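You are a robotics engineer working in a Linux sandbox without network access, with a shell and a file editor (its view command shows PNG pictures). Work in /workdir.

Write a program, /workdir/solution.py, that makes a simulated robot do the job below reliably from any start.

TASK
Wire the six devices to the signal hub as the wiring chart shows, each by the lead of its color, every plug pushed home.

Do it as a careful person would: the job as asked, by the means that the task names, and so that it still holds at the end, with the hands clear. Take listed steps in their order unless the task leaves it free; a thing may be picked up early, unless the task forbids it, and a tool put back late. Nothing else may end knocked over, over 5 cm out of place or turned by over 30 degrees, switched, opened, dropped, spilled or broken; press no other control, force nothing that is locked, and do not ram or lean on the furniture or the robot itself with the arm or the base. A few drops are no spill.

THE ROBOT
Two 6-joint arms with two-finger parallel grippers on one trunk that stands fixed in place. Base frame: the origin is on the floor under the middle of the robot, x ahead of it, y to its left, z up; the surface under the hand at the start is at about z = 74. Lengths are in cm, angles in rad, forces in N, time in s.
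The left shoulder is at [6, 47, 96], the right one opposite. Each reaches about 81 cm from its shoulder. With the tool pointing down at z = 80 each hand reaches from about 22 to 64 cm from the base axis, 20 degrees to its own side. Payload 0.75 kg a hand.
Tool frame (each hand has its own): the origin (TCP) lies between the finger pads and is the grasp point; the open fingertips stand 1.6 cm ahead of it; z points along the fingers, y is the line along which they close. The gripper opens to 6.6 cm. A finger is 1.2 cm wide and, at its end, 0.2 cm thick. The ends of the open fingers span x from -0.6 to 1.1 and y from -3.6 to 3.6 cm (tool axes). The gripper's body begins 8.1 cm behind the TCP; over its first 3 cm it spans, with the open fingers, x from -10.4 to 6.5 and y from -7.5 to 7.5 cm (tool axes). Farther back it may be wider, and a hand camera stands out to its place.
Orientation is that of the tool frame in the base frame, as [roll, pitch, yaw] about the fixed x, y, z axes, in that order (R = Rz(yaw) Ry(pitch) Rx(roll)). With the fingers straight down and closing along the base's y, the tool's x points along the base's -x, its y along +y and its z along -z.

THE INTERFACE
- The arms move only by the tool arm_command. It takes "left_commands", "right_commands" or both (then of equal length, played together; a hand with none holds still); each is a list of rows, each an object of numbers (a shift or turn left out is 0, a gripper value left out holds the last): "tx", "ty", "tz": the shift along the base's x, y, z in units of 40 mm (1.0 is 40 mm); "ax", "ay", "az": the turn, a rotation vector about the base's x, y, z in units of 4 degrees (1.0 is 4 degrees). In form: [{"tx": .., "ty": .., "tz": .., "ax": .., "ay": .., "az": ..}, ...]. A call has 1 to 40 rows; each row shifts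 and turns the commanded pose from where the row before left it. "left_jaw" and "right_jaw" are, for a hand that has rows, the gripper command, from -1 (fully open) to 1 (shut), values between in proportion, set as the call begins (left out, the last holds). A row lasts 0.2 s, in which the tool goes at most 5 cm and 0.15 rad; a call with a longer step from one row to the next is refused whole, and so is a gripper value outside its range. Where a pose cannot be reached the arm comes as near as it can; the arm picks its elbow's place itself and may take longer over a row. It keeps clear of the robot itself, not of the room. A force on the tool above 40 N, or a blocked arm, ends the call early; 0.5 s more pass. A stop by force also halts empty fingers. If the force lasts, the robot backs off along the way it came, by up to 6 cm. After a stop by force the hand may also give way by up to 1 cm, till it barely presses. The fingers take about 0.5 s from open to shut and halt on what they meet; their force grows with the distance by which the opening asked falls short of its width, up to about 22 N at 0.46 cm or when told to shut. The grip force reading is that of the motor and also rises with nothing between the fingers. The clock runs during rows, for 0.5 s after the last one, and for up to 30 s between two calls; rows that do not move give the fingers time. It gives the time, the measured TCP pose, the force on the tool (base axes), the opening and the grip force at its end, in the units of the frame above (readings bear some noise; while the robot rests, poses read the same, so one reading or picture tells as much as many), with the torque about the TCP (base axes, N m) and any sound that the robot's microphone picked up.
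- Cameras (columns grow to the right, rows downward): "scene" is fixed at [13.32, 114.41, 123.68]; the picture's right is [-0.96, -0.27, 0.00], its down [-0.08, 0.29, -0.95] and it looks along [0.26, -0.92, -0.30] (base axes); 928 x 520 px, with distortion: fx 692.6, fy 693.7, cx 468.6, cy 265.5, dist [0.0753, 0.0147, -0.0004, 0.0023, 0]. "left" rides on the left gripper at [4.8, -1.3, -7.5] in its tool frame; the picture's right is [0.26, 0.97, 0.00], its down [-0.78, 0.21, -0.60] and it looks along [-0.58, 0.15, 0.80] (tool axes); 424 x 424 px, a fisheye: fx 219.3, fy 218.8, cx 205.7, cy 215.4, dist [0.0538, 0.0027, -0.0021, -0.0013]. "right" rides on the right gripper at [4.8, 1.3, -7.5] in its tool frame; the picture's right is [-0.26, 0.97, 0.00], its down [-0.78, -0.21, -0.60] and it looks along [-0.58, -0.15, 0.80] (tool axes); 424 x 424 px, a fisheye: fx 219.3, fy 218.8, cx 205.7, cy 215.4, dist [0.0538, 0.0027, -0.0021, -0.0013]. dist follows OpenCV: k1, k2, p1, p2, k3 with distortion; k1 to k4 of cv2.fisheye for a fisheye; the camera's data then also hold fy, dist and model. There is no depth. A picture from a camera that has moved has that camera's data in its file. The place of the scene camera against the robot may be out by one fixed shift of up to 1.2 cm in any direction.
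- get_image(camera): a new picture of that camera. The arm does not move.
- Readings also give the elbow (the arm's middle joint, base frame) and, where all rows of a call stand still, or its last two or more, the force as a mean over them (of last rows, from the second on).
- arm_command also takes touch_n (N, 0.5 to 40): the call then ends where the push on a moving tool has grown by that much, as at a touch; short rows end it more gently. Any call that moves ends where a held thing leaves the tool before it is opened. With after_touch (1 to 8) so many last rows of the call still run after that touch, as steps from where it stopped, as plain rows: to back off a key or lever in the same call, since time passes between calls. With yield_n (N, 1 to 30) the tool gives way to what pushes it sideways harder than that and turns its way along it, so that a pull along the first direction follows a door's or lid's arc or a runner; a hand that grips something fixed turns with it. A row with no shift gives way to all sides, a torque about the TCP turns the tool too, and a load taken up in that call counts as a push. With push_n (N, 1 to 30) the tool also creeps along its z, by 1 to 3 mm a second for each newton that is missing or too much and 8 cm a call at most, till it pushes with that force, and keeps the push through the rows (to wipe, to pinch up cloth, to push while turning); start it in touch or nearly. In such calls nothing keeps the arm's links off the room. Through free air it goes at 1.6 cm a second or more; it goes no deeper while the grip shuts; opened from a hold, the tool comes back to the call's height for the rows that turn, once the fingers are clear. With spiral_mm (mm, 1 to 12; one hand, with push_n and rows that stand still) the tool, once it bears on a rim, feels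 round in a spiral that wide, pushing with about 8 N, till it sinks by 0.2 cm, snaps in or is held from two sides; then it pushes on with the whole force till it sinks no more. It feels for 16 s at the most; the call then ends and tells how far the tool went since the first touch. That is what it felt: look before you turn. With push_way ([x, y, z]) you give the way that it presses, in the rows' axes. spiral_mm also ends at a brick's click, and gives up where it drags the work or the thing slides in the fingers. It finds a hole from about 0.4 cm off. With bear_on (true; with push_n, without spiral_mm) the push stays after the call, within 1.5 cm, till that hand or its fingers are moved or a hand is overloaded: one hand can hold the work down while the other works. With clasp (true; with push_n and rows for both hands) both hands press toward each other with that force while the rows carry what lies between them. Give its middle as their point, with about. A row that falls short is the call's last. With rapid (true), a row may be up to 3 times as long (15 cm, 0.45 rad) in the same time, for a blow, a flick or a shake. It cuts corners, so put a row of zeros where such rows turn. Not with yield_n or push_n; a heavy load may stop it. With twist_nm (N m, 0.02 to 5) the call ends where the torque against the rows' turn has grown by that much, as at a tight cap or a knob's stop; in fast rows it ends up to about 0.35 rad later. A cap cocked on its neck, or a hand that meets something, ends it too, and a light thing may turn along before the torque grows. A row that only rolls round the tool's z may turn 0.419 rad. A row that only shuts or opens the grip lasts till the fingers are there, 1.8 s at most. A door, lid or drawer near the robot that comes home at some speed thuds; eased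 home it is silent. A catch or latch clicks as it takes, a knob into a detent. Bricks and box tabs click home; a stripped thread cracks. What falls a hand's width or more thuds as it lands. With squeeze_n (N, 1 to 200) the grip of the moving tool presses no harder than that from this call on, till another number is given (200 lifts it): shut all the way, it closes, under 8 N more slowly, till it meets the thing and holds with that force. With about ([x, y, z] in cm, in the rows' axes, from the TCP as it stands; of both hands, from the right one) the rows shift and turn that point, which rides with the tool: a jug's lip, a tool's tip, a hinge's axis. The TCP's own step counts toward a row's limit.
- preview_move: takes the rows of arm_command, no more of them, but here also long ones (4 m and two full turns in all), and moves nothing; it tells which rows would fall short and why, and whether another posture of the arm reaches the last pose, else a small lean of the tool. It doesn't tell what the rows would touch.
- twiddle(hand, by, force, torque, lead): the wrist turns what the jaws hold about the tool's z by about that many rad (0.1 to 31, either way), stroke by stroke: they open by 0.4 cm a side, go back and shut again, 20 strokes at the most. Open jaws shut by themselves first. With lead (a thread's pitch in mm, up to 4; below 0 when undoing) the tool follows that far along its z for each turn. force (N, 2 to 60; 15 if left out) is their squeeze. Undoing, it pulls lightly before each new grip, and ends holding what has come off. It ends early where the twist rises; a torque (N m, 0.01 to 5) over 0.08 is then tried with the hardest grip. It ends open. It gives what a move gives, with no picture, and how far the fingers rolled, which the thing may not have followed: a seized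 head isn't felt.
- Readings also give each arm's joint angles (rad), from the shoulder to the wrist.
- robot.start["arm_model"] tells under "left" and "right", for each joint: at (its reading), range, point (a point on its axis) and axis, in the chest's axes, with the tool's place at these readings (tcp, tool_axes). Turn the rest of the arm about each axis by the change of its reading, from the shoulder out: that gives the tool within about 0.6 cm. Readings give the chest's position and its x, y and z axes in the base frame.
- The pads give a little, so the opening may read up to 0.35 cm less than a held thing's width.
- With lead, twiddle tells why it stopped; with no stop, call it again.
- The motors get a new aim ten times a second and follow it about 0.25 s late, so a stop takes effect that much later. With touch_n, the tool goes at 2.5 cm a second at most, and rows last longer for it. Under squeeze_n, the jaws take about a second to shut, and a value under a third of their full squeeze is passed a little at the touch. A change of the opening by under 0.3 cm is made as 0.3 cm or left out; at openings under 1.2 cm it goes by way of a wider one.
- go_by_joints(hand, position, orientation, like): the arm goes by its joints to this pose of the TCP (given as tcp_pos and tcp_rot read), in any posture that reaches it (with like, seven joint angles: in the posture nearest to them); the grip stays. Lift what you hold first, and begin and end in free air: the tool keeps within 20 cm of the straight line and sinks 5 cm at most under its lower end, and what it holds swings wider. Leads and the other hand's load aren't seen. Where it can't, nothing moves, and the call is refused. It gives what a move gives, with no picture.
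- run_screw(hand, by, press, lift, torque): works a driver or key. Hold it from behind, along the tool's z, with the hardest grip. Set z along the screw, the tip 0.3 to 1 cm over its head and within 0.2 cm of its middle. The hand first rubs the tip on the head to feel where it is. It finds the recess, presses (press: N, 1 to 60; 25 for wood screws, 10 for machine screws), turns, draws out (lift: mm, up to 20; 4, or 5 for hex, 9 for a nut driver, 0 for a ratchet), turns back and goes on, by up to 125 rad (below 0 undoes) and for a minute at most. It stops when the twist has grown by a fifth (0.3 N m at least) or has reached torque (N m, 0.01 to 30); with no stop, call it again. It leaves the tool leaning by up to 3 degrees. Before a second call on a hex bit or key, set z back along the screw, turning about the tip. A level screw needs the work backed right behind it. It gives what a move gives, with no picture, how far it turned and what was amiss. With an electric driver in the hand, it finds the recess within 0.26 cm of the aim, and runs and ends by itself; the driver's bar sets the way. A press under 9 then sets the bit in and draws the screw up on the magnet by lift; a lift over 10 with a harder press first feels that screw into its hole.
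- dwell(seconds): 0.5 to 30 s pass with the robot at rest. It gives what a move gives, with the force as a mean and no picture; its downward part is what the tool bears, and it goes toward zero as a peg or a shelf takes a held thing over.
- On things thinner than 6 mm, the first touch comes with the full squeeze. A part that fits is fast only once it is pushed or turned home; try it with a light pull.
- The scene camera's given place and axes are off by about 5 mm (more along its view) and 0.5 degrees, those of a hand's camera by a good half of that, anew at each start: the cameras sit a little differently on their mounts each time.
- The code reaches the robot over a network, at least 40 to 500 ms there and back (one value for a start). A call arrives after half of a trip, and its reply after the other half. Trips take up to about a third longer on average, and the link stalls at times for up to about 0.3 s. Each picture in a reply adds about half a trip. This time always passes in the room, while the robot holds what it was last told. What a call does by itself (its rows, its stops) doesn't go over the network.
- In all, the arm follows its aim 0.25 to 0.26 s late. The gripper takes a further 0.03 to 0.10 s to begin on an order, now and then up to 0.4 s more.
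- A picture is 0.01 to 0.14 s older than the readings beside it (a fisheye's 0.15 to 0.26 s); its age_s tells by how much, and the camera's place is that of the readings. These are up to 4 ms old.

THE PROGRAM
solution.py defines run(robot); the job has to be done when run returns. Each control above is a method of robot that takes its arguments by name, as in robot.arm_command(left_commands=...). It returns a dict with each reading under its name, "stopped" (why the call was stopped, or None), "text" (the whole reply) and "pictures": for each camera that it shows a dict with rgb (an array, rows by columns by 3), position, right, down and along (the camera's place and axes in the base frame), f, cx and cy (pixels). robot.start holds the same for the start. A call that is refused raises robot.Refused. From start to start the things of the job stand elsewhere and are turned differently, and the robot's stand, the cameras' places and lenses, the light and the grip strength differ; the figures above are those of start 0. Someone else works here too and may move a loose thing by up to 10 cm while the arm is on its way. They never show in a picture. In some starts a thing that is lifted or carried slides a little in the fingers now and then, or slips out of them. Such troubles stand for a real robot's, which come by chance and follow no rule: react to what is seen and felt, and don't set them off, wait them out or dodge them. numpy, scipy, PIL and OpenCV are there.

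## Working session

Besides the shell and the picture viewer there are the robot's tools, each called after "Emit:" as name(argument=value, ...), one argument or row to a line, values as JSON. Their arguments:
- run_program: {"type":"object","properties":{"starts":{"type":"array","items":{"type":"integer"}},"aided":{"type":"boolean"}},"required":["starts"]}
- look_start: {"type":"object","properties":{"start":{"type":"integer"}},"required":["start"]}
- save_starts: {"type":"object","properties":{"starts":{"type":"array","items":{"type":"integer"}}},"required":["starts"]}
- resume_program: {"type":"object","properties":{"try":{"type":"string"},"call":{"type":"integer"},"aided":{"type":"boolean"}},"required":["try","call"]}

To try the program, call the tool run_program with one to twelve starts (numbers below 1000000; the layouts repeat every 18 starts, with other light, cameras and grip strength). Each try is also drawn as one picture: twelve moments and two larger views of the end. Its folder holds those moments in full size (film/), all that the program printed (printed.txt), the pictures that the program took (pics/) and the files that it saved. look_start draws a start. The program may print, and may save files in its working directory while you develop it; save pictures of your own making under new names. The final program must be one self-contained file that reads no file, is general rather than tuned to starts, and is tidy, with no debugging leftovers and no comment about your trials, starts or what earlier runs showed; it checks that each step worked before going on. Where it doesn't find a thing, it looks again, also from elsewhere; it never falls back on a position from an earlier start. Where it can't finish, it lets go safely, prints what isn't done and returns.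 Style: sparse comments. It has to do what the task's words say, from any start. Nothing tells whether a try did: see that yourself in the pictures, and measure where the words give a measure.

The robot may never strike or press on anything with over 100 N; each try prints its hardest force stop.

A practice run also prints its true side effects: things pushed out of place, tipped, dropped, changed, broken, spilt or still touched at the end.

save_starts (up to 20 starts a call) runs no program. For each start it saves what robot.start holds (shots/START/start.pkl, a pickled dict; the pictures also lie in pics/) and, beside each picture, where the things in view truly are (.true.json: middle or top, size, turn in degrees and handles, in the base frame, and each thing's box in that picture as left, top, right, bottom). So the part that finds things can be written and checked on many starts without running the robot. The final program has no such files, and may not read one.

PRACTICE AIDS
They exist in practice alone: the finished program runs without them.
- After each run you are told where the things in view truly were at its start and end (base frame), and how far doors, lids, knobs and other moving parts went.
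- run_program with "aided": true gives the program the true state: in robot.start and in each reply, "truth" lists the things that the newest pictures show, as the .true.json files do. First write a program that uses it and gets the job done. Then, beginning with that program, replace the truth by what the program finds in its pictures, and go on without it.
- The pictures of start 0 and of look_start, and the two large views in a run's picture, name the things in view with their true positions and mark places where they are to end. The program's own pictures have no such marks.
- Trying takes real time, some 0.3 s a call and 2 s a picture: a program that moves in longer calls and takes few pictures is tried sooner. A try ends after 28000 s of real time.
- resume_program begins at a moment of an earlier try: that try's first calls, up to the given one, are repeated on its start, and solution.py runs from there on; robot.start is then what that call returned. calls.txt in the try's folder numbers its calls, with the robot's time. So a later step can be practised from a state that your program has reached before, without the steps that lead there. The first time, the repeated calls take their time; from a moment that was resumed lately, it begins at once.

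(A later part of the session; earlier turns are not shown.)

```bash
cd /workdir && cat skills.py
```

```text
from chart import *

TILT = 44 * DEG
GRIP = np.array([0.55, 0.0, -1.3])
PICK_OPENING = 2.9
CARRY_Z = 5.0
HOIST_Z = 42.0
# Corners of the gripper in the tool frame: finger rail, motor, camera and wrist.
GRIPPER = np.array([[x, y, z] for xs, half, zs in (((-3, 3), 7.5, (-8.1, -11)), ((-10.4, 6.5), 2.8, (-8.1, -11)),
                                                   ((-4, 4), 4, (-16, -22)), ((-2, 1.5), 3, (-4,)))
                    for x in xs for y in (-half, 0, half) for z in zs])
BODY_POINTS = np.array([[a, b, 0] for a in np.linspace(-1, 1, 9) * BODY[0] for b in np.linspace(-1, 1, 5) * BODY[1]])


def log(*words):
    pass


def grasp_pose(centre, yaw, tilt, pitch=0.0, above=0.0):
    return centre - level_frame(yaw, pitch) @ (GRIP - [0, 0, above]), hand_frame(yaw, min(tilt - pitch, 48 * DEG))


def hits_panel(tcp, axes):
    x, y, z = (tcp + GRIPPER @ axes.T).T
    face = np.select([z > 19, (z > 5.5) & (np.abs(y) < 12.5), z > 7, z > 1.5], [6, 6, 0.6, -0.6], -5)
    return (x > np.where(np.abs(y) < 38, face, 6)).any() or z.min() < TABLE + 1.6


class Hold:
    """A plug's pose in the tool frame."""

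    def __init__(self, colour, centre, axes):
        self.colour, self.centre, self.axes = colour, centre, axes

    def tool_pose(self, centre, axes):
        tool = axes @ self.axes.T
        return centre - tool @ self.centre, tool

    def plug_pose(self, tcp, tool):
        return tcp + tool @ self.centre, tool @ self.axes

    def seating_pose(self, socket, depth, aside=(0, 0)):
        return self.tool_pose(SOCKETS[socket] + [depth - TIP, *aside], np.eye(3))

    def refit(self, view):
        """Looks how the plug sits between the fingers; False where it is not found there."""
        centre, axes = self.plug_pose(view.tcp, view.axes)

        def attempt(shift, pitch, roll, loose):
            fit = fit_plug(view, self.colour, centre + axes @ shift, axes @ rotvec([0, pitch, 0]), roll,
                           [0.1 * loose, 0.04, 0.2, 0.1 if roll else 0.005, 0.05 * loose, 0.01], held=True)
            top_seen = (fit['axes'].T @ (view.eye - fit['centre']))[2] > BODY[2] + 0.9
            fit['worth'] = fit['share'] * top_seen - 0.2 * np.linalg.norm(fit['centre'] - centre) - 0.05 * (loose > 1)
            return fit

        edgeways = np.interp(view.opening, [1.45, 1.7, 1.88, 1.97], [0, 15, 30, 42]) * DEG
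        rolls = {edgeways, -edgeways}
        fits = [attempt([0, 0, up], 0, roll, 1) for up in (0, 0.2, -0.2) for roll in rolls]
        if max(f['worth'] for f in fits) < 0.78:
            fits += [attempt([ahead, 0, up], pitch, roll, 2.5) for ahead, up, pitch, roll
                     in itertools.product((-0.6, 0.6), (-0.5, -0.2, 0.1, 0.4), (-0.3, -0.15, 0, 0.12), rolls)]
        fit = max(fits, key=lambda f: f['worth'])
        view.plugs = [fit]  # debug
        if fit['worth'] > 0.55:
            self.centre, self.axes = view.axes.T @ (fit['centre'] - view.tcp), view.axes.T @ fit['axes']
        log('   hold', '%.2f' % fit['share'], len(fits), hand_frame(0, TILT) @ self.centre, log_rot(hand_frame(0, TILT) @ self.axes) / DEG, round(fit['roll'] / DEG))
        return fit['worth'] > 0.55


class Hand(Arm):
    """An arm's skills at the panel."""

    def __init__(self, robot, side, empty):
        super().__init__(robot, side)
        self.empty = empty
        self.hold = None

    def miss(self, tcp, axes):
        now = self.pose()
        return np.linalg.norm(now[0] - tcp) + 5 * np.linalg.norm(log_rot(now[1] @ axes.T))

    def wrist_room(self, tcp, axes):
        """How much farther the arm could stretch at a pose."""
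        shoulder = rotvec(self.state[9:12]) @ (self.chain.points[1] - PANEL_GUESS + self.state[6:9])
        return 58.6 - np.linalg.norm(tcp - WRIST_TO_TCP * axes[:, 2] - shoulder, axis=-1)

    def can_reach(self, poses, room=0.0, ease=0.2):
        return all(self.wrist_room(*pose) > room and not hits_panel(*pose) for pose in poses) and self.ease(poses) > ease

    def go(self, tcp, axes, within=1.5, **options):
        tcp = np.asarray(tcp, float)
        for _ in range(2):
            reply = self.move(tcp, axes, **options)
            log('   go', self.side, tcp, 'miss %.2f' % self.miss(tcp, axes), self.q[3:], self.force.round(), reply['stopped'] or '', self.heard)
            if reply['stopped']:
                raise Failed(reply['stopped'])
            if self.miss(tcp, axes) < within:
                break
        if self.miss(tcp, axes) > max(3, 2 * within):
            raise Failed('the hand did not arrive')

    def way_is_clear(self, poses):
        joints = [self.q] + [self.joints_for(*pose) for pose in poses]
        return all(q is not None for q in joints) and not any(
            hits_panel(*self.pose(q)) for q0, q1 in zip(joints, joints[1:]) for q in self.way(q0, q1, np.linspace(0.1, 0.9, 9)))

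    def travel(self, tcp, axes, within=1.5, **options):
        """Goes up, across and down to a pose, as far back from the devices as the wrist's swing needs."""
        here, tool = self.pose()
        tcp, q = np.asarray(tcp, float), self.joints_for(tcp, axes)
        if q is not None and (np.linalg.norm((tcp - here)[:2]) > 4 or np.abs(q - self.q).max() > 0.6):
            for back, height in ((-6, CARRY_Z), (-11, CARRY_Z + 2), (-17, CARRY_Z + 5)):
                route = [(np.array([min(p[0], back), p[1], max(p[2], height)]), r) for p, r in ((here, tool), (tcp, axes))]
                if self.way_is_clear(route):
                    break
            if np.linalg.norm(route[0][0] - here) > 2:
                self.go(*route[0], 3)
            if np.linalg.norm(route[1][0] - tcp) > 2.5:
                self.go(*route[1], 3, speed=4.5, **options)
        self.go(tcp, axes, within, speed=4, **options)

    def view(self):
        view = self.see(self.empty)
        log('   see', view.fix['sockets'], view.fix['holes'], view.fix['sound'], view.fix['nudge'] * [1, 1, 1, 57, 57, 57], '%.1f' % view.fix['surprise'], view)
        return view

    def find_panel(self):
        for place in ([-13, 10, 11], [-17, 6, 12], [-17, 16, 9], [-10, 4, 13], [-20, 10, 8]):
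            self.go(np.multiply(place, [1, self.sign, 1]), hand_frame(0, 45 * DEG), speed=4.5)
            view = self.look()
            nudge = first_fix(view)
            if nudge is not None:
                self.learn(view, nudge, np.diag([0.2] * 3 + [0.01] * 3) ** 2)
                if self.see(self.empty, view).fix['sound']:
                    log('panel', self.state[:6] / DEG, self.state[6:12], view)
                    return
        raise Failed('the hub was not found')

    def sweep(self, x, asides, z, tilt):
        """Views from a row of places on this hand's side, each as far back as the arm's reach needs."""
        views = []
        for aside in asides:
            poses = [(np.array([x - back, aside * self.sign, z]), hand_frame(0, tilt)) for back in range(10)]
            pose = next((pose for pose in poses if self.can_reach([pose], 0.3, 0.1)), None)
            if pose:
                self.travel(*pose)
                views.append(self.view())
        return views

    def rest(self, aside=23, back=17):
        pose = np.array([-back, aside * self.sign, 17]), hand_frame(0, (48 - 2 * back) * DEG)
        if self.miss(*pose) > 3:
            self.travel(*pose, opening=6.6)

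    def spot(self, plug, least):
        """Finds a plug again from near by."""
        def merit(fit):
            return (fit['share'] + 0.3 * fit['worth'] - 0.08 * np.linalg.norm(fit['centre'] - plug['centre'])
                    + 0.05 * fit['axes'][:, 0] @ plug['axes'][:, 0] + 0.05 * (abs(fit['centre'][2] - LYING) < 0.15))

        view = self.view()
        view.maps, _ = colour_maps(view)
        near = np.linalg.norm(MAP - along_sight(view, plug['centre']), axis=-1) < 3.5
        fits = [rate_plug(view, plug, ANY_LIE)] + plug_fits(view, plug['colour'], plug['centre'], LEVEL)
        fits += find_plugs(view, plug['colour'], LEVEL, near)
        if max(f['share'] for f in fits) < 0.8:
            fits += plug_fits(view, plug['colour'], plug['centre'], PROPPED) + find_plugs(view, plug['colour'], PROPPED, near)
        fit = max(fits, key=merit)
        view.plugs = [fit]  # debug
        log('   spot', fit['centre'], round(heading(fit['axes']) / DEG), round(dip(fit['axes']) / DEG), round(fit['roll'] / DEG), '%.2f %.2f' % (fit['share'], fit['worth']), len(fits))
        if fit['share'] < least:
            raise Failed('the plug is not where it was')
        return fit

    def pick(self, plug, tilt, skew, others, least):
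        """Grips a plug from above and lifts it, the fingers clear of the other plugs; tells whether it sits well."""
        def grasp(above):
            centre = np.r_[plug['centre'][:2], max(plug['centre'][2], LYING)]
            for turn, upright in itertools.product((0, 5, -5, 10, -10, 20, -20), (0, 5, 15)):
                way = heading(plug['axes']) + skew + turn * DEG, tilt - upright * DEG, dip(plug['axes'])
                if abs(skew + turn * DEG) < 24 * DEG and self.can_reach([grasp_pose(centre, *way)], -0.8, 0.08):
                    return grasp_pose(centre, *way, above)
            raise Failed('the plug is out of reach')

        self.travel(*grasp(6), opening=PICK_OPENING + 1.5 * abs(skew))
        plug = self.spot(plug, least)
        flat = level_frame(heading(plug['axes']))
        around = np.vstack([[[0, 9, 0], [0, -9, 0]]] + [(p['centre'] + BODY_POINTS @ p['axes'].T - plug['centre']) @ flat for p in others])
        around = around[np.abs(around[:, 0]) < 1.3, 1]
        half = BODY[1] + 0.25 * abs(np.sin(2 * plug['roll']))
        left, right = (np.clip((np.abs(around[around * s > 0]).min() - half) / 2 - 0.15, 0.15, 0.7) for s in (1, -1))
        aside = flat[:, 1] * (left - right) / 2
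        tcp, axes = grasp(2.5)
        self.travel(tcp + aside, axes, opening=2 * half + left + right + 1.5 * abs(skew))
        plug = self.spot(plug, least)
        tcp, axes = grasp(0)
        if self.miss(tcp, axes) > 6:
            raise Failed('the plug lies otherwise than it seemed')
        self.go(tcp + aside, axes, 0.3, speed=1)
        self.command([{}] * 3, opening=0)
        here, tool = self.pose()
        log('   shut', self.opening, here - tcp, left, right)
        if not 1.1 < self.opening < 2.4:
            raise Failed('the grip missed')
        square = level_frame(heading(tool @ np.diag([-1, 1, -1])), dip(plug['axes']))
        pitch = log_rot(hand_frame(0, 0) @ tool.T @ square)[1]
        self.hold = Hold(plug['colour'], tool.T @ (plug['centre'] - here) * [1, 0, 1], hand_frame(0, 0).T @ rotvec([0, pitch, 0]))
        self.go([min(here[0], -5), here[1], CARRY_Z], tool, 3)
        return self.hold.refit(self.view()) and self.opening < 2.1

    def let_go(self, opening=2.6):
        self.command([{}] * 2, opening=max(opening, self.opening + 0.6))
        self.hold = None
        here, tool = self.pose()
        self.go(here + [0, 0, 4] - 1.0 * level_frame(heading(tool @ np.diag([-1, 1, -1])))[:, 0], tool, 3)

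    def aloft(self, x, y, drop=0.0):
        """A pose from which a lead's far plug hangs just clear of the table at x, y; None where that is out of reach."""
        for lift, yaw in ((0, 0), (12, 0), (22, 20), (32, 35), (32, 45)):
            yaw *= -self.sign * DEG
            tcp = np.array([x, y, HOIST_Z + 0.07 * lift - drop]) + (6 - 0.06 * lift) * level_frame(yaw)[:, 0]
            pose = tcp, hand_frame(yaw, (48 + lift) * DEG)
            if self.can_reach([pose], 0.3, 0.3):
                return pose

    def hoist(self, start, landing, side):
        """Lifts the whole lead, so that it drags nothing along, stands its far plug on the table and tips it backward."""
        def nearest(x, y, drop=0.0):
            if not self.holding():
                raise Failed('the plug has slipped out')
            return next(filter(None, (self.aloft(x, y + shift * self.sign, drop) for shift in range(90))))

        x, y = landing
        self.travel(*nearest(-15, start), 3)
        self.go(*nearest(-15, y), 3, speed=4)
        self.go(*nearest(x + 1.5, y), 3)
        self.robot.dwell(seconds=1.5)
        self.go(*nearest(x + 1.5, y, 6), 3, speed=2)
        self.go(*nearest(x - 9, y + 3 * side, 18), 3, speed=2)

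    def lay_pose(self, spot, yaw):
        tcp, axes = self.hold.tool_pose(np.array([*spot, LYING + 0.1]), level_frame(yaw))
        return np.r_[tcp[:2], max(tcp[2], TABLE + 1.95)], axes

    def can_lay(self, spot, yaw):
        tcp, axes = self.lay_pose(spot, yaw)
        return self.can_reach([(tcp, axes), (tcp + [0, 0, 6], axes)], 0, 0.12)

    def lay(self, spot, yaw):
        tcp, axes = self.lay_pose(spot, yaw)
        self.travel(tcp + [0, 0, 2], axes)
        self.view()
        self.go(*self.lay_pose(spot, yaw), 2, speed=1)
        self.let_go()

    def set_down(self):
        """Lays what the hand holds on the table near by."""
        if self.holding():
            here = self.pose()[0]
            for shift, yaw in itertools.product((0, 4, -4, 8, -8), np.array([0, 20, -20, 40, -40]) * DEG):
                if self.can_lay([-12, here[1] + shift], yaw):
                    return self.lay([-12, here[1] + shift], yaw)
        self.let_go()

    def tip(self, socket):
        centre, axes = self.hold.plug_pose(*self.pose())
        return centre + TIP * axes[:, 0] - SOCKETS[socket]

    def push(self, socket, depth, force, aside=(0, 0)):
        reply = self.move(*self.hold.seating_pose(socket, depth, aside), speed=0.4, force=np.array([force, 0, 0.0]))
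        log('   push', force, self.tip(socket), self.force.round(), (reply['stopped'] or '')[:60], self.heard)
        return reply['stopped']

    def holding(self):
        return self.hold is not None and self.opening > 1.0

    def line_up(self, socket):
        """Brings the pin right before the hole."""
        for attempt in range(5):
            if attempt < 3 and not self.hold.refit(self.view()):
                raise Failed('the plug has slid in the fingers')
            if not self.can_reach([self.hold.seating_pose(socket, 1.0)], -0.5, 0.05):
                raise Failed('the socket is out of reach with this grip')
            tip = self.tip(socket)
            log('   tip', tip)
            if abs(tip[0] + 0.5) < 0.25 and np.linalg.norm(tip[1:]) < 0.14:
                return
            near = tip[0] > -2 and np.linalg.norm(tip[1:]) < 0.6
            self.go(*self.hold.seating_pose(socket, -0.5 if near else -1.3), speed=1.5)
        if np.linalg.norm(self.tip(socket)[1:]) > 0.45:
            raise Failed('the plug could not be lined up')

    def press_home(self, socket):
        """Feels the pin into the hole and pushes ever harder till the plug snaps in."""
        self.heard = ''
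        self.push(socket, 0.0, 0)
        self.push(socket, 0.4, 2)
        for feel, forces in ((self.tip(socket)[0] < 0.25, (8, 14)), (True, (8, 14, 20, 26))):
            if feel and 'snap' not in self.heard and self.holding():
                self.move(*self.pose(), force=np.zeros(3))
                reply = self.command([{}] * 3, push_n=8, spiral_mm=4, push_way=[1, 0, 0])
                self.lead = np.zeros(6)
                log('   spiral', self.tip(socket), self.force.round(), reply['time'], (reply['stopped'] or '')[30:70], self.heard)
            aside = self.tip(socket)[1:]
            for force in forces:
                astray = np.linalg.norm(self.tip(socket)[1:]) > 0.55 or self.tip(socket)[0] > 1.45
                if 'snap' in self.heard or astray or not self.holding() or self.push(socket, 1.0, force, aside):
                    return 'snap' in self.heard
        return 'snap' in self.heard

    def bottom_out(self):
        """A plug snaps in a little short of home: pushes it the rest of the way; False where the hand backed off."""
        tcp, axes = self.pose()
        for force in (16, 21, 26):
            reply = self.move(tcp + [0.15, 0, 0], axes, speed=0.4, force=np.array([force, 0, 0.0]))
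            log('   firm', force, self.pose()[0] - tcp, self.force.round(), (reply['stopped'] or '')[:60])
            if reply['stopped'] or np.linalg.norm(self.force) > 28:
                break
        return self.pose()[0][0] > tcp[0] - 0.4

    def relax(self):
        self.move(*self.pose(), force=np.zeros(3))

    def insert(self, socket):
        self.travel(*self.hold.seating_pose(socket, -3.5))
        for _ in range(3):
            self.line_up(socket)
            seated = self.press_home(socket) and self.bottom_out()
            self.relax()
            if seated:
                self.empty.discard(socket)
                log('   seat')
                return self.let_go(2.4)
            self.go(self.pose()[0] - [3, 0, 0], self.pose()[1], 3, speed=1)
            if not self.holding():
                raise Failed('the plug has slipped out')
        raise Failed('the plug did not go in')

    def sees_home(self, socket, colour):
        """Whether a plug of this colour is plainly seen to sit fully in the socket."""
        self.travel([-9, max(SOCKET_Y[socket] * self.sign, 3) * self.sign, 6], hand_frame(0, 20 * DEG), opening=6.6)
        view, home = self.view(), HOMES[socket]
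        fit = max((fit_plug(view, colour, home - [out, 0, 0], np.eye(3), roll * DEG, SEATED, (3, 2, 1.5, 1.5))
                   for roll in (-30, 0, 30) for out in (0, 0.4)), key=lambda f: f['share'])
        view.plugs = [fit]  # debug
        log('CHECK', socket, colour, '%.2f/%.2f' % (home[0] - fit['centre'][0], fit['share']), round(fit['roll'] / DEG))
        return view.fix['sound'] and fit['share'] > 0.7 and home[0] - fit['centre'][0] < 0.15

    def press_again(self, socket):
        """Grips the plug in a socket and pushes it home; False where there is none."""
        self.travel(*grasp_pose(HOMES[socket], 0, TILT, above=3), opening=2.5)
        self.view()
        self.go(*grasp_pose(HOMES[socket], 0, TILT), 0.3, speed=1)
        self.command([{}] * 3, opening=0)
        seated = self.opening > 1.1 and self.bottom_out()
        log('AGAIN', socket, self.opening, seated)
        self.relax()
        self.let_go(2.4)
        return seated
```

```bash
cd /workdir && cat job.py
```

```text
from skills import *

SLACK_SPAN = 26.0
MOST_STEPS = 45
OUTLOOKS = [((23, 23), 17), ((40, 40), 17), ((4, 36), 17), ((36, 4), 17), ((22, 22), 24)]
CHART_LOOKS = [(20, 13, 6), (25, 17, 9, 2), (29, 22, 11, 4)]
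LABEL_LOOKS = [(-10, 4, 25), (-9, 3, 28), (-8, 3, 22)]
MIDDLE = np.array([-6.0, 6.0])
DIRECT_GRIPS = [(44, 0), (47, 0), (41, 0), (44, 9), (44, -9), (34, 0), (44, 18), (44, -18), (28, 0)]
OTHER_GRIPS = [(44, 0), (44, 9), (44, -9), (34, 0), (44, 18), (44, -18), (34, 18), (34, -18), (22, 0), (10, 0), (0, 0),
               (10, 18), (10, -18), (-12, 0), (-25, 0)]


def overlap(a, b):
    return max(min(a[1], b[1]) - max(a[0], b[0]), 0)


def spread_heading(apart):
    """The heading that a plug springs to when it lies so far to the left of its twin."""
    return np.sign(apart) * np.clip((np.abs(apart) - 8) * 2, -10, 40) * DEG


class Lead:
    def __init__(self, colour, sockets, empty):
        self.colour, self.sockets, self.empty = colour, sorted(sockets), empty
        self.span = np.sort(SOCKET_Y[self.sockets]) + [-1, 1]
        self.plugs, self.setbacks, self.parked, self.laid = [], 0, 0, 0

    def open_sockets(self):
        return [s for s in self.sockets if s in self.empty]

    def extent(self):
        """The stretch of the table over which the loose plugs and the cord right behind them lie."""
        ys = [p['centre'][1] - back * p['axes'][1, 0] for p in self.plugs for back in (0, 7)]
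        return np.array([min(ys) - 0.5, max(ys) + 0.5])

    def twin(self, plug):
        return next((p for p in self.plugs if p is not plug), None)

    def side(self, plug):
        """+1 for the lead's left end, -1 for its right end."""
        twin, sockets = self.twin(plug), self.open_sockets()
        if twin is None:
            return 1 if min(sockets, key=lambda s: abs(SOCKET_Y[s] - plug['centre'][1])) == self.sockets[0] else -1
        across = plug['axes'][:, 1] + twin['axes'][:, 1]
        return 1 if (plug['centre'] - twin['centre']) @ across > 0 else -1

    def socket(self, side):
        return self.sockets[0 if side > 0 else 1]


class Job:
    def __init__(self, robot):
        self.empty = set(range(12))
        self.hands = [Hand(robot, side, self.empty) for side in ('left', 'right')]
        self.leads, self.plugs, self.clutter, self.unseen, self.steps = [], [], {}, None, 0

    def begin(self):
        left, right = self.hands
        left.find_panel()
        left.rest()
        right.state[6:12] = left.state[6:12]
        right.find_panel()

    def read_wiring(self):
        """Looks at the chart and at the sockets' labels; where the reading is not clear, again from elsewhere."""
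        charts, labels = [], []
        for asides, (back, up, tilt) in zip(CHART_LOOKS, LABEL_LOOKS):
            for hand in self.hands[::-1]:
                self.make_room(hand, 4 * hand.sign)
                charts += hand.sweep(-5, asides, 22, 32 * DEG)
                labels += hand.sweep(back, (4, *SOCKET_Y[2::-1]), up, tilt * DEG)
            wiring, margin = read_chart(charts[-12:], labels)
            log('CHART', wiring, read_chart.debug[0], np.array(read_chart.debug[2]))
            if margin > 0.1:
                self.leads = [Lead(colour, sockets, self.empty) for colour, sockets in wiring.items()]
                return
        raise Failed('the wiring chart could not be read')

    def survey(self):
        """Looks over the table; where plugs are missing or unclear, from more places and for more ways of lying."""
        views, found = [], []

        def unclear():
            clear = [p['colour'] for p in distinct(found) if p['worth'] > CLEAR]
            return [lead.colour for lead in self.leads if clear.count(lead.colour) < len(lead.open_sockets())]

        for asides, back in OUTLOOKS:
            for hand, aside in sorted(zip(self.hands, asides), key=lambda pair: -pair[1]):
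                hand.rest(aside, back)
            fresh = [hand.view() for hand in self.hands]
            for view in fresh:
                view.maps, view.seen = colour_maps(view)
                views.append(view)
                view.survey, view.plugs = len(views), []  # debug
            for lies in (LEVEL, PROPPED):
                for view, colour in itertools.product(fresh, unclear()):
                    known = ([(p['centre'], p['axes']) for p in found if p['worth'] > 0.85]
                             + [(HOMES[s], np.eye(3)) for s in range(12) if s not in self.empty])
                    plugs = find_plugs(view, colour, lies, ~np.any([~BARE] + [covered(view, *k) for k in known], 0))
                    found += [p for p in plugs if p['worth'] > 0.4]
                    view.plugs += [p for p in plugs if p['worth'] > 0.4]  # debug
            if not unclear():
                break
        for lead in self.leads:
            lead.plugs = [p for p in distinct(found) if p['colour'] == lead.colour][:len(lead.open_sockets())]
        self.plugs = [p for lead in self.leads for p in lead.plugs]
        nearest = np.argmin([np.linalg.norm(MAP - v.eye, axis=-1) + 999 * ~v.seen for v in views], 0)
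        self.clutter = {c: np.choose(nearest, [v.maps[c] for v in views]) > 0.45 for c in COLOURS}
        self.unseen = ~np.any([v.seen for v in views], 0)
        log('SURVEY', len(views), ' '.join('%s(%.0f,%.0f,%d%s|%.1f)' % (p['colour'][:3], *p['centre'][:2], heading(p['axes']) / DEG, ' d%d' % (dip(p['axes']) / DEG) if dip(p['axes']) else '', p['worth']) for p in sorted(self.plugs, key=lambda p: -p['centre'][1])))

    def free_room(self, lead):
        """For each spot of the table, how far it is from everything but this lead."""
        taken = np.any([m for c, m in self.clutter.items() if c != lead.colour], 0)
        taken = cv2.morphologyEx(taken.astype(np.uint8), cv2.MORPH_OPEN, np.ones((2, 2))).astype(bool)
        for other in self.plugs:
            if other['colour'] != lead.colour:
                taken |= (np.abs((MAP - other['centre']) @ other['axes'])[..., :2] < [TIP + 0.5, BODY[1] + 0.6]).all(-1)
        return ndimage.distance_transform_edt(~taken) / MAP_PER_CM

    def loose(self, but):
        return [lead for lead in self.leads if lead is not but and len(lead.open_sockets()) == 2 and lead.plugs]

    def blockers(self, lead):
        """The loose leads that this one would come to lie over."""
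        return [other for other in self.loose(lead) if overlap(other.extent(), lead.span) > 0]

    def takers(self, socket, tilt=TILT):
        return [h for h in self.hands if h.can_reach([grasp_pose(HOMES[socket], 0, tilt)], 0.5)]

    def grip_for(self, plug, hands, grips):
        """The first hand, tilt and skew with which a plug can be taken, or None."""
        for tilt, skew in np.array(grips) * DEG:
            poses = [grasp_pose(plug['centre'], heading(plug['axes']) + skew, tilt, dip(plug['axes']), above) for above in (0, 7)]
            for hand in sorted(hands(tilt), key=lambda h: -h.wrist_room(*poses[0])):
                if hand.can_reach(poses):
                    return hand, tilt, skew

    def direct_grip(self, plug, socket):
        return self.grip_for(plug, lambda tilt: self.takers(socket, tilt), DIRECT_GRIPS)

    def pick_cost(self, plug, room, grip):
        body = plug['centre'] + np.outer([-1, 0, 1], plug['axes'][:, 0])
        return (np.clip(2 - on_map(room, body).min(), 0, 2) + 3 * (1 - plug['worth']) + 2 * abs(grip[2])
                + 0.5 * (TILT - grip[1]) + np.random.uniform(0, 0.1))

    def stays_put(self, lead, plug, goal):
        """Whether the other plug can be left lying while this one goes to y = goal."""
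        twin = lead.twin(plug)
        if twin is None:
            return len(lead.open_sockets()) == 1
        return 3 < (goal - twin['centre'][1]) * lead.side(plug) < SLACK_SPAN

    def best_start(self, lead):
        """The cheapest plug to go on with: cost, plug, grip, and whether it can go straight to its socket."""
        room, options = self.free_room(lead), []
        for plug in lead.plugs:
            side, twin = lead.side(plug), lead.twin(plug)
            socket = lead.socket(side)
            direct = self.direct_grip(plug, socket)
            grip = direct or self.grip_for(plug, lambda tilt: self.hands, OTHER_GRIPS)
            if grip:
                cost = self.pick_cost(plug, room, grip) + np.random.uniform(0, 1.5 * lead.setbacks)
                if direct:
                    cost += 0.8 * (not self.stays_put(lead, plug, SOCKET_Y[socket]))
                else:
                    cost += 2.5 + 0.5 * (side * (SOCKET_Y[socket] - plug['centre'][1]) < 0)
                options.append((cost, plug, grip, bool(direct)))
        return min(options, key=lambda o: o[0]) if options else None

    def next_lead(self):
        """A half-plugged lead first; else the one with the fewest others in its way."""
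        options = []
        for lead in self.leads:
            start = self.best_start(lead)
            if start:
                others = self.loose(lead)
                cost = 0.2 * start[0] + 2 * lead.setbacks + 3 * (len(lead.open_sockets()) - len(lead.plugs))
                if len(lead.open_sockets()) == 1:
                    cost -= 8
                else:
                    cost += 2 * len(self.blockers(lead)) + 0.06 * np.abs(lead.span).max()
                    cost += 3 * any(o.laid > lead.laid and overlap(o.extent(), lead.extent()) for o in others)
                    if not overlap(lead.extent(), MIDDLE) and lead.extent()[0] * lead.span.mean() < 0:
                        cost += 2.5 if any(overlap(o.extent(), MIDDLE) for o in others) else -1
                options.append((cost, lead, start))
        log('   options', ' '.join('%s:%.1f' % (o[1].colour, o[0]) for o in options))
        return min(options, key=lambda o: o[0])[1:] if options else None

    def landing(self, hand, lead, side, goal):
        """Where to set down the far plug of a hoisted lead whose held plug goes to y = goal."""
        room, takers, options = self.free_room(lead), self.takers(lead.socket(-side)) or self.hands, []
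        patch = np.array([[x, y] for x in np.arange(-3, 3.5) for y in (-1, 0, 1)])
        for x, gap in itertools.product((-10, -12, -14, -16), np.arange(7, SLACK_SPAN - 2)):
            y = goal - side * gap
            pose = grasp_pose(np.array([x, y, LYING]), -side * spread_heading(gap), TILT)
            clear = np.minimum(on_map(room, patch + [x, y]), 3)
            hanging = [s for s in range(12) if s not in self.empty and abs(SOCKET_Y[s] - y) < 3.5]
            cost = (-0.7 * clear.mean() - 0.3 * clear.min() + 0.05 * abs(gap - 14) + 0.05 * abs(x + 11)
                    + 0.3 * max(x + 13, 0) * bool(hanging) + 0.3 * max(abs(y) - 29, 0)
                    + 0.3 * max(3 - max(h.wrist_room(*pose) for h in takers), 0)
                    + 1.5 * sum(overlap(o.extent(), [y - 3, y + 3]) > 0 for o in self.loose(lead)))
            options.append((cost, (x, y)))
        options.sort()
        return next((spot for _, spot in options if hand.aloft(spot[0] + 1.5, spot[1])), options[0][1])

    def lay_spot(self, hand, lead, plug, side, hoisted):
        """A bare spot within this hand's reach, from which the plug can go on to its socket."""
        room, options = self.free_room(lead) * ~self.unseen, []
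        takers = self.takers(lead.socket(side)) or self.hands
        footprint = np.array([[a, 0, 0] for a in (-2.5, -1, 0, 1, 2.2)])
        anchor = SOCKETS[lead.socket(-side), :2] - [4, 0]
        for y in np.arange(-28, 29, 1.0):
            yaw = 0 if hoisted else spread_heading(y - anchor[1])
            spots = np.array([[x, y, LYING] for x in np.arange(-18, -7, 1.0)])
            giver = hand.wrist_room(*hand.hold.tool_pose(spots, level_frame(yaw)))
            taker = np.max([h.wrist_room(*grasp_pose(spots, yaw, TILT)) for h in takers], 0)
            clear = on_map(room, spots[:, None] + footprint @ level_frame(yaw).T).min(1)
            cost = (-1.5 * np.minimum(clear, 2.6) + 1.2 * np.maximum(3 - taker, 0) + 20 * np.maximum(0.5 - giver, 0)
                    + 0.04 * abs(y - SOCKET_Y[lead.socket(side)]) + 0.1 * np.abs(spots[:, 0] + 11)
                    + 1.5 * sum(overlap(o.extent(), [y - 2, y + 2]) > 0 for o in self.loose(lead)))
            if len(lead.open_sockets()) == 1:
                cost += np.maximum(np.linalg.norm(spots[:, :2] - anchor, axis=1) - SLACK_SPAN, 0) + 2 * ((y - anchor[1]) * side < 3)
            options.append((cost.min(), spots[cost.argmin(), :2], yaw))
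        options.sort(key=lambda o: o[0])
        best = next((o for o in options if hand.can_lay(*o[1:])), options[0])
        log('   lay spot', best)
        return best[1:]

    def make_room(self, hand, *ys):
        for other in self.hands:
            need = max(y * other.sign for y in ys) + 26
            if other is not hand and other.pose()[0][1] * other.sign < need:
                other.rest(np.clip(need, 36, 48))

    def take(self, lead, plug, grip):
        hand = grip[0]
        self.make_room(hand, plug['centre'][1])
        return hand.pick(plug, *grip[1:], [p for p in self.plugs if p is not plug], 0.55 - 0.1 * min(lead.setbacks, 2))

    def swing(self, hand, lead, plug, landing):
        start = (lead.twin(plug) or plug)['centre'][1]
        log('   hoist', round(start), '>', '%.0f,%.0f' % tuple(landing))
        self.make_room(hand, start, landing[1])
        hand.hoist(start, landing, lead.side(plug))

    def put_down(self, hand, lead, plug, side, anchored):
        hoisted = not anchored and len(lead.open_sockets()) == 2
        spot, yaw = self.lay_spot(hand, lead, plug, side, hoisted)
        if hoisted and not self.stays_put(lead, plug, spot[1]):
            self.swing(hand, lead, plug, self.landing(hand, lead, side, spot[1]))
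        self.make_room(hand, spot[1])
        hand.lay(spot, yaw)

    def bring(self, lead, plug, grip):
        """Takes a plug to its socket; where that cannot be done in one go, lays it down in a better place."""
        hand, side, landed = grip[0], lead.side(plug), False
        socket = lead.socket(side)
        log('====', hand.side, plug['colour'], plug['centre'], socket, round(grip[1] / DEG), round(grip[2] / DEG))
        try:
            if self.take(lead, plug, grip) and hand.can_reach([hand.hold.seating_pose(socket, 1.0)], -0.3, 0.1):
                if not self.stays_put(lead, plug, SOCKET_Y[socket]):
                    self.swing(hand, lead, plug, self.landing(hand, lead, side, SOCKET_Y[socket]))
                landed = True
                self.make_room(hand, SOCKET_Y[socket])
                hand.insert(socket)
                return
        except Failed as reason:
            log('FAILED', reason)
            lead.setbacks += 1
        if hand.holding():
            self.put_down(hand, lead, plug, side, landed)
        else:
            hand.let_go()

    def park(self, lead, waiting):
        """Moves a lead out of the way of those that have to be plugged before it; False where it cannot."""
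        room, first, options = self.free_room(lead), [waiting] + self.blockers(lead), []
        for plug, hand in itertools.product(lead.plugs, self.hands):
            grip = self.grip_for(plug, lambda tilt: [hand], OTHER_GRIPS)
            relay = 2 * sum(hand not in self.takers(socket) for socket in lead.sockets)
            for middle in np.arange(0, 45, 1.0) * hand.sign if grip else ():
                place, cost = middle + np.array([-6, 6]), self.pick_cost(plug, room, grip) + 0.06 * abs(middle - lead.span.mean())
                for other in self.loose(lead):
                    cost += (overlap(place, other.span) + overlap(place, other.extent())) * (3 if other in first else 0.2)
                spot = np.array([-11, middle + 4.5 * lead.side(plug)])
                cost -= min(on_map(room, spot + [[-2, 0], [0, 0], [2, 0]]).min(), 2.5)
                options.append((cost + relay, plug, grip, spot, (-11, middle - 4.5 * lead.side(plug))))
        if not options:
            return False
        _, plug, grip, spot, landing = min(options, key=lambda o: o[0])
        log('====', grip[0].side, plug['colour'], plug['centre'], 'park', round(grip[1] / DEG), round(grip[2] / DEG))
        lead.parked += 1
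        self.take(lead, plug, grip)
        self.swing(grip[0], lead, plug, landing)
        log('   lay spot', spot)
        grip[0].lay(spot, next((yaw for yaw in np.array([10, 20, 0, 30, -10]) * DEG * grip[0].sign if grip[0].can_lay(spot, yaw)), 0))
        return True

    def step(self):
        """Moves one plug on; False where none is left that can be taken."""
        self.survey()
        choice = self.next_lead()
        if choice is None:
            return False
        lead, (_, plug, grip, _) = choice
        blockers = [b for b in self.blockers(lead) if b.parked < 2] if len(lead.open_sockets()) == 2 else []
        for blocker in sorted(blockers, key=lambda b: -b.laid):
            blocker.laid = self.steps
            if self.park(blocker, lead):
                return True
        lead.laid = self.steps
        self.bring(lead, plug, grip)
        return True

    def inspect(self):
        """Checks every plug that was put in, pushes the doubtful ones again, and notes the sockets found empty."""
        for hand, sockets in zip(self.hands, (range(6), range(11, 5, -1))):
            for socket in (s for s in sockets if s not in self.empty):
                colour = next(lead.colour for lead in self.leads if socket in lead.sockets)
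                self.make_room(hand, SOCKET_Y[socket])
                if not (hand.sees_home(socket, colour) or hand.press_again(socket)):
                    self.empty.add(socket)

    def free_hands(self):
        for hand in self.hands:
            try:
                if hand.opening < 6:
                    hand.set_down()
            except Failed:
                hand.command([{}] * 3, opening=3.5)
                hand.hold = None

    def wire(self):
        """Plugs and checks in turn till a check finds all in place."""
        idle = 0
        while self.steps < MOST_STEPS and idle < 3:
            self.steps += 1
            try:
                if self.empty and self.step():
                    continue
                self.inspect()
                if not self.empty:
                    return
                idle += 1
            except Failed as reason:
                log('FAILED2', reason)
                self.free_hands()
        raise Failed('the plugs could not all be put in and checked')

    def withdraw(self):
        self.free_hands()
        for hand in sorted(self.hands, key=lambda h: -h.pose()[0][1] * h.sign):
            try:
                hand.rest(30)
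            except Failed as reason:
                print(f'The {hand.side} hand could not be drawn back: {reason}')


def run(robot):
    job = Job(robot)
    try:
        job.begin()
        job.read_wiring()
        job.wire()
    except Failed as reason:
        print('Not finished:', reason)
        for lead in job.leads:
            if lead.open_sockets():
                print(f'The {lead.colour} lead has {len(lead.open_sockets())} of its plugs not put in.')
    finally:
        job.withdraw()
        log('END', job.empty)
```

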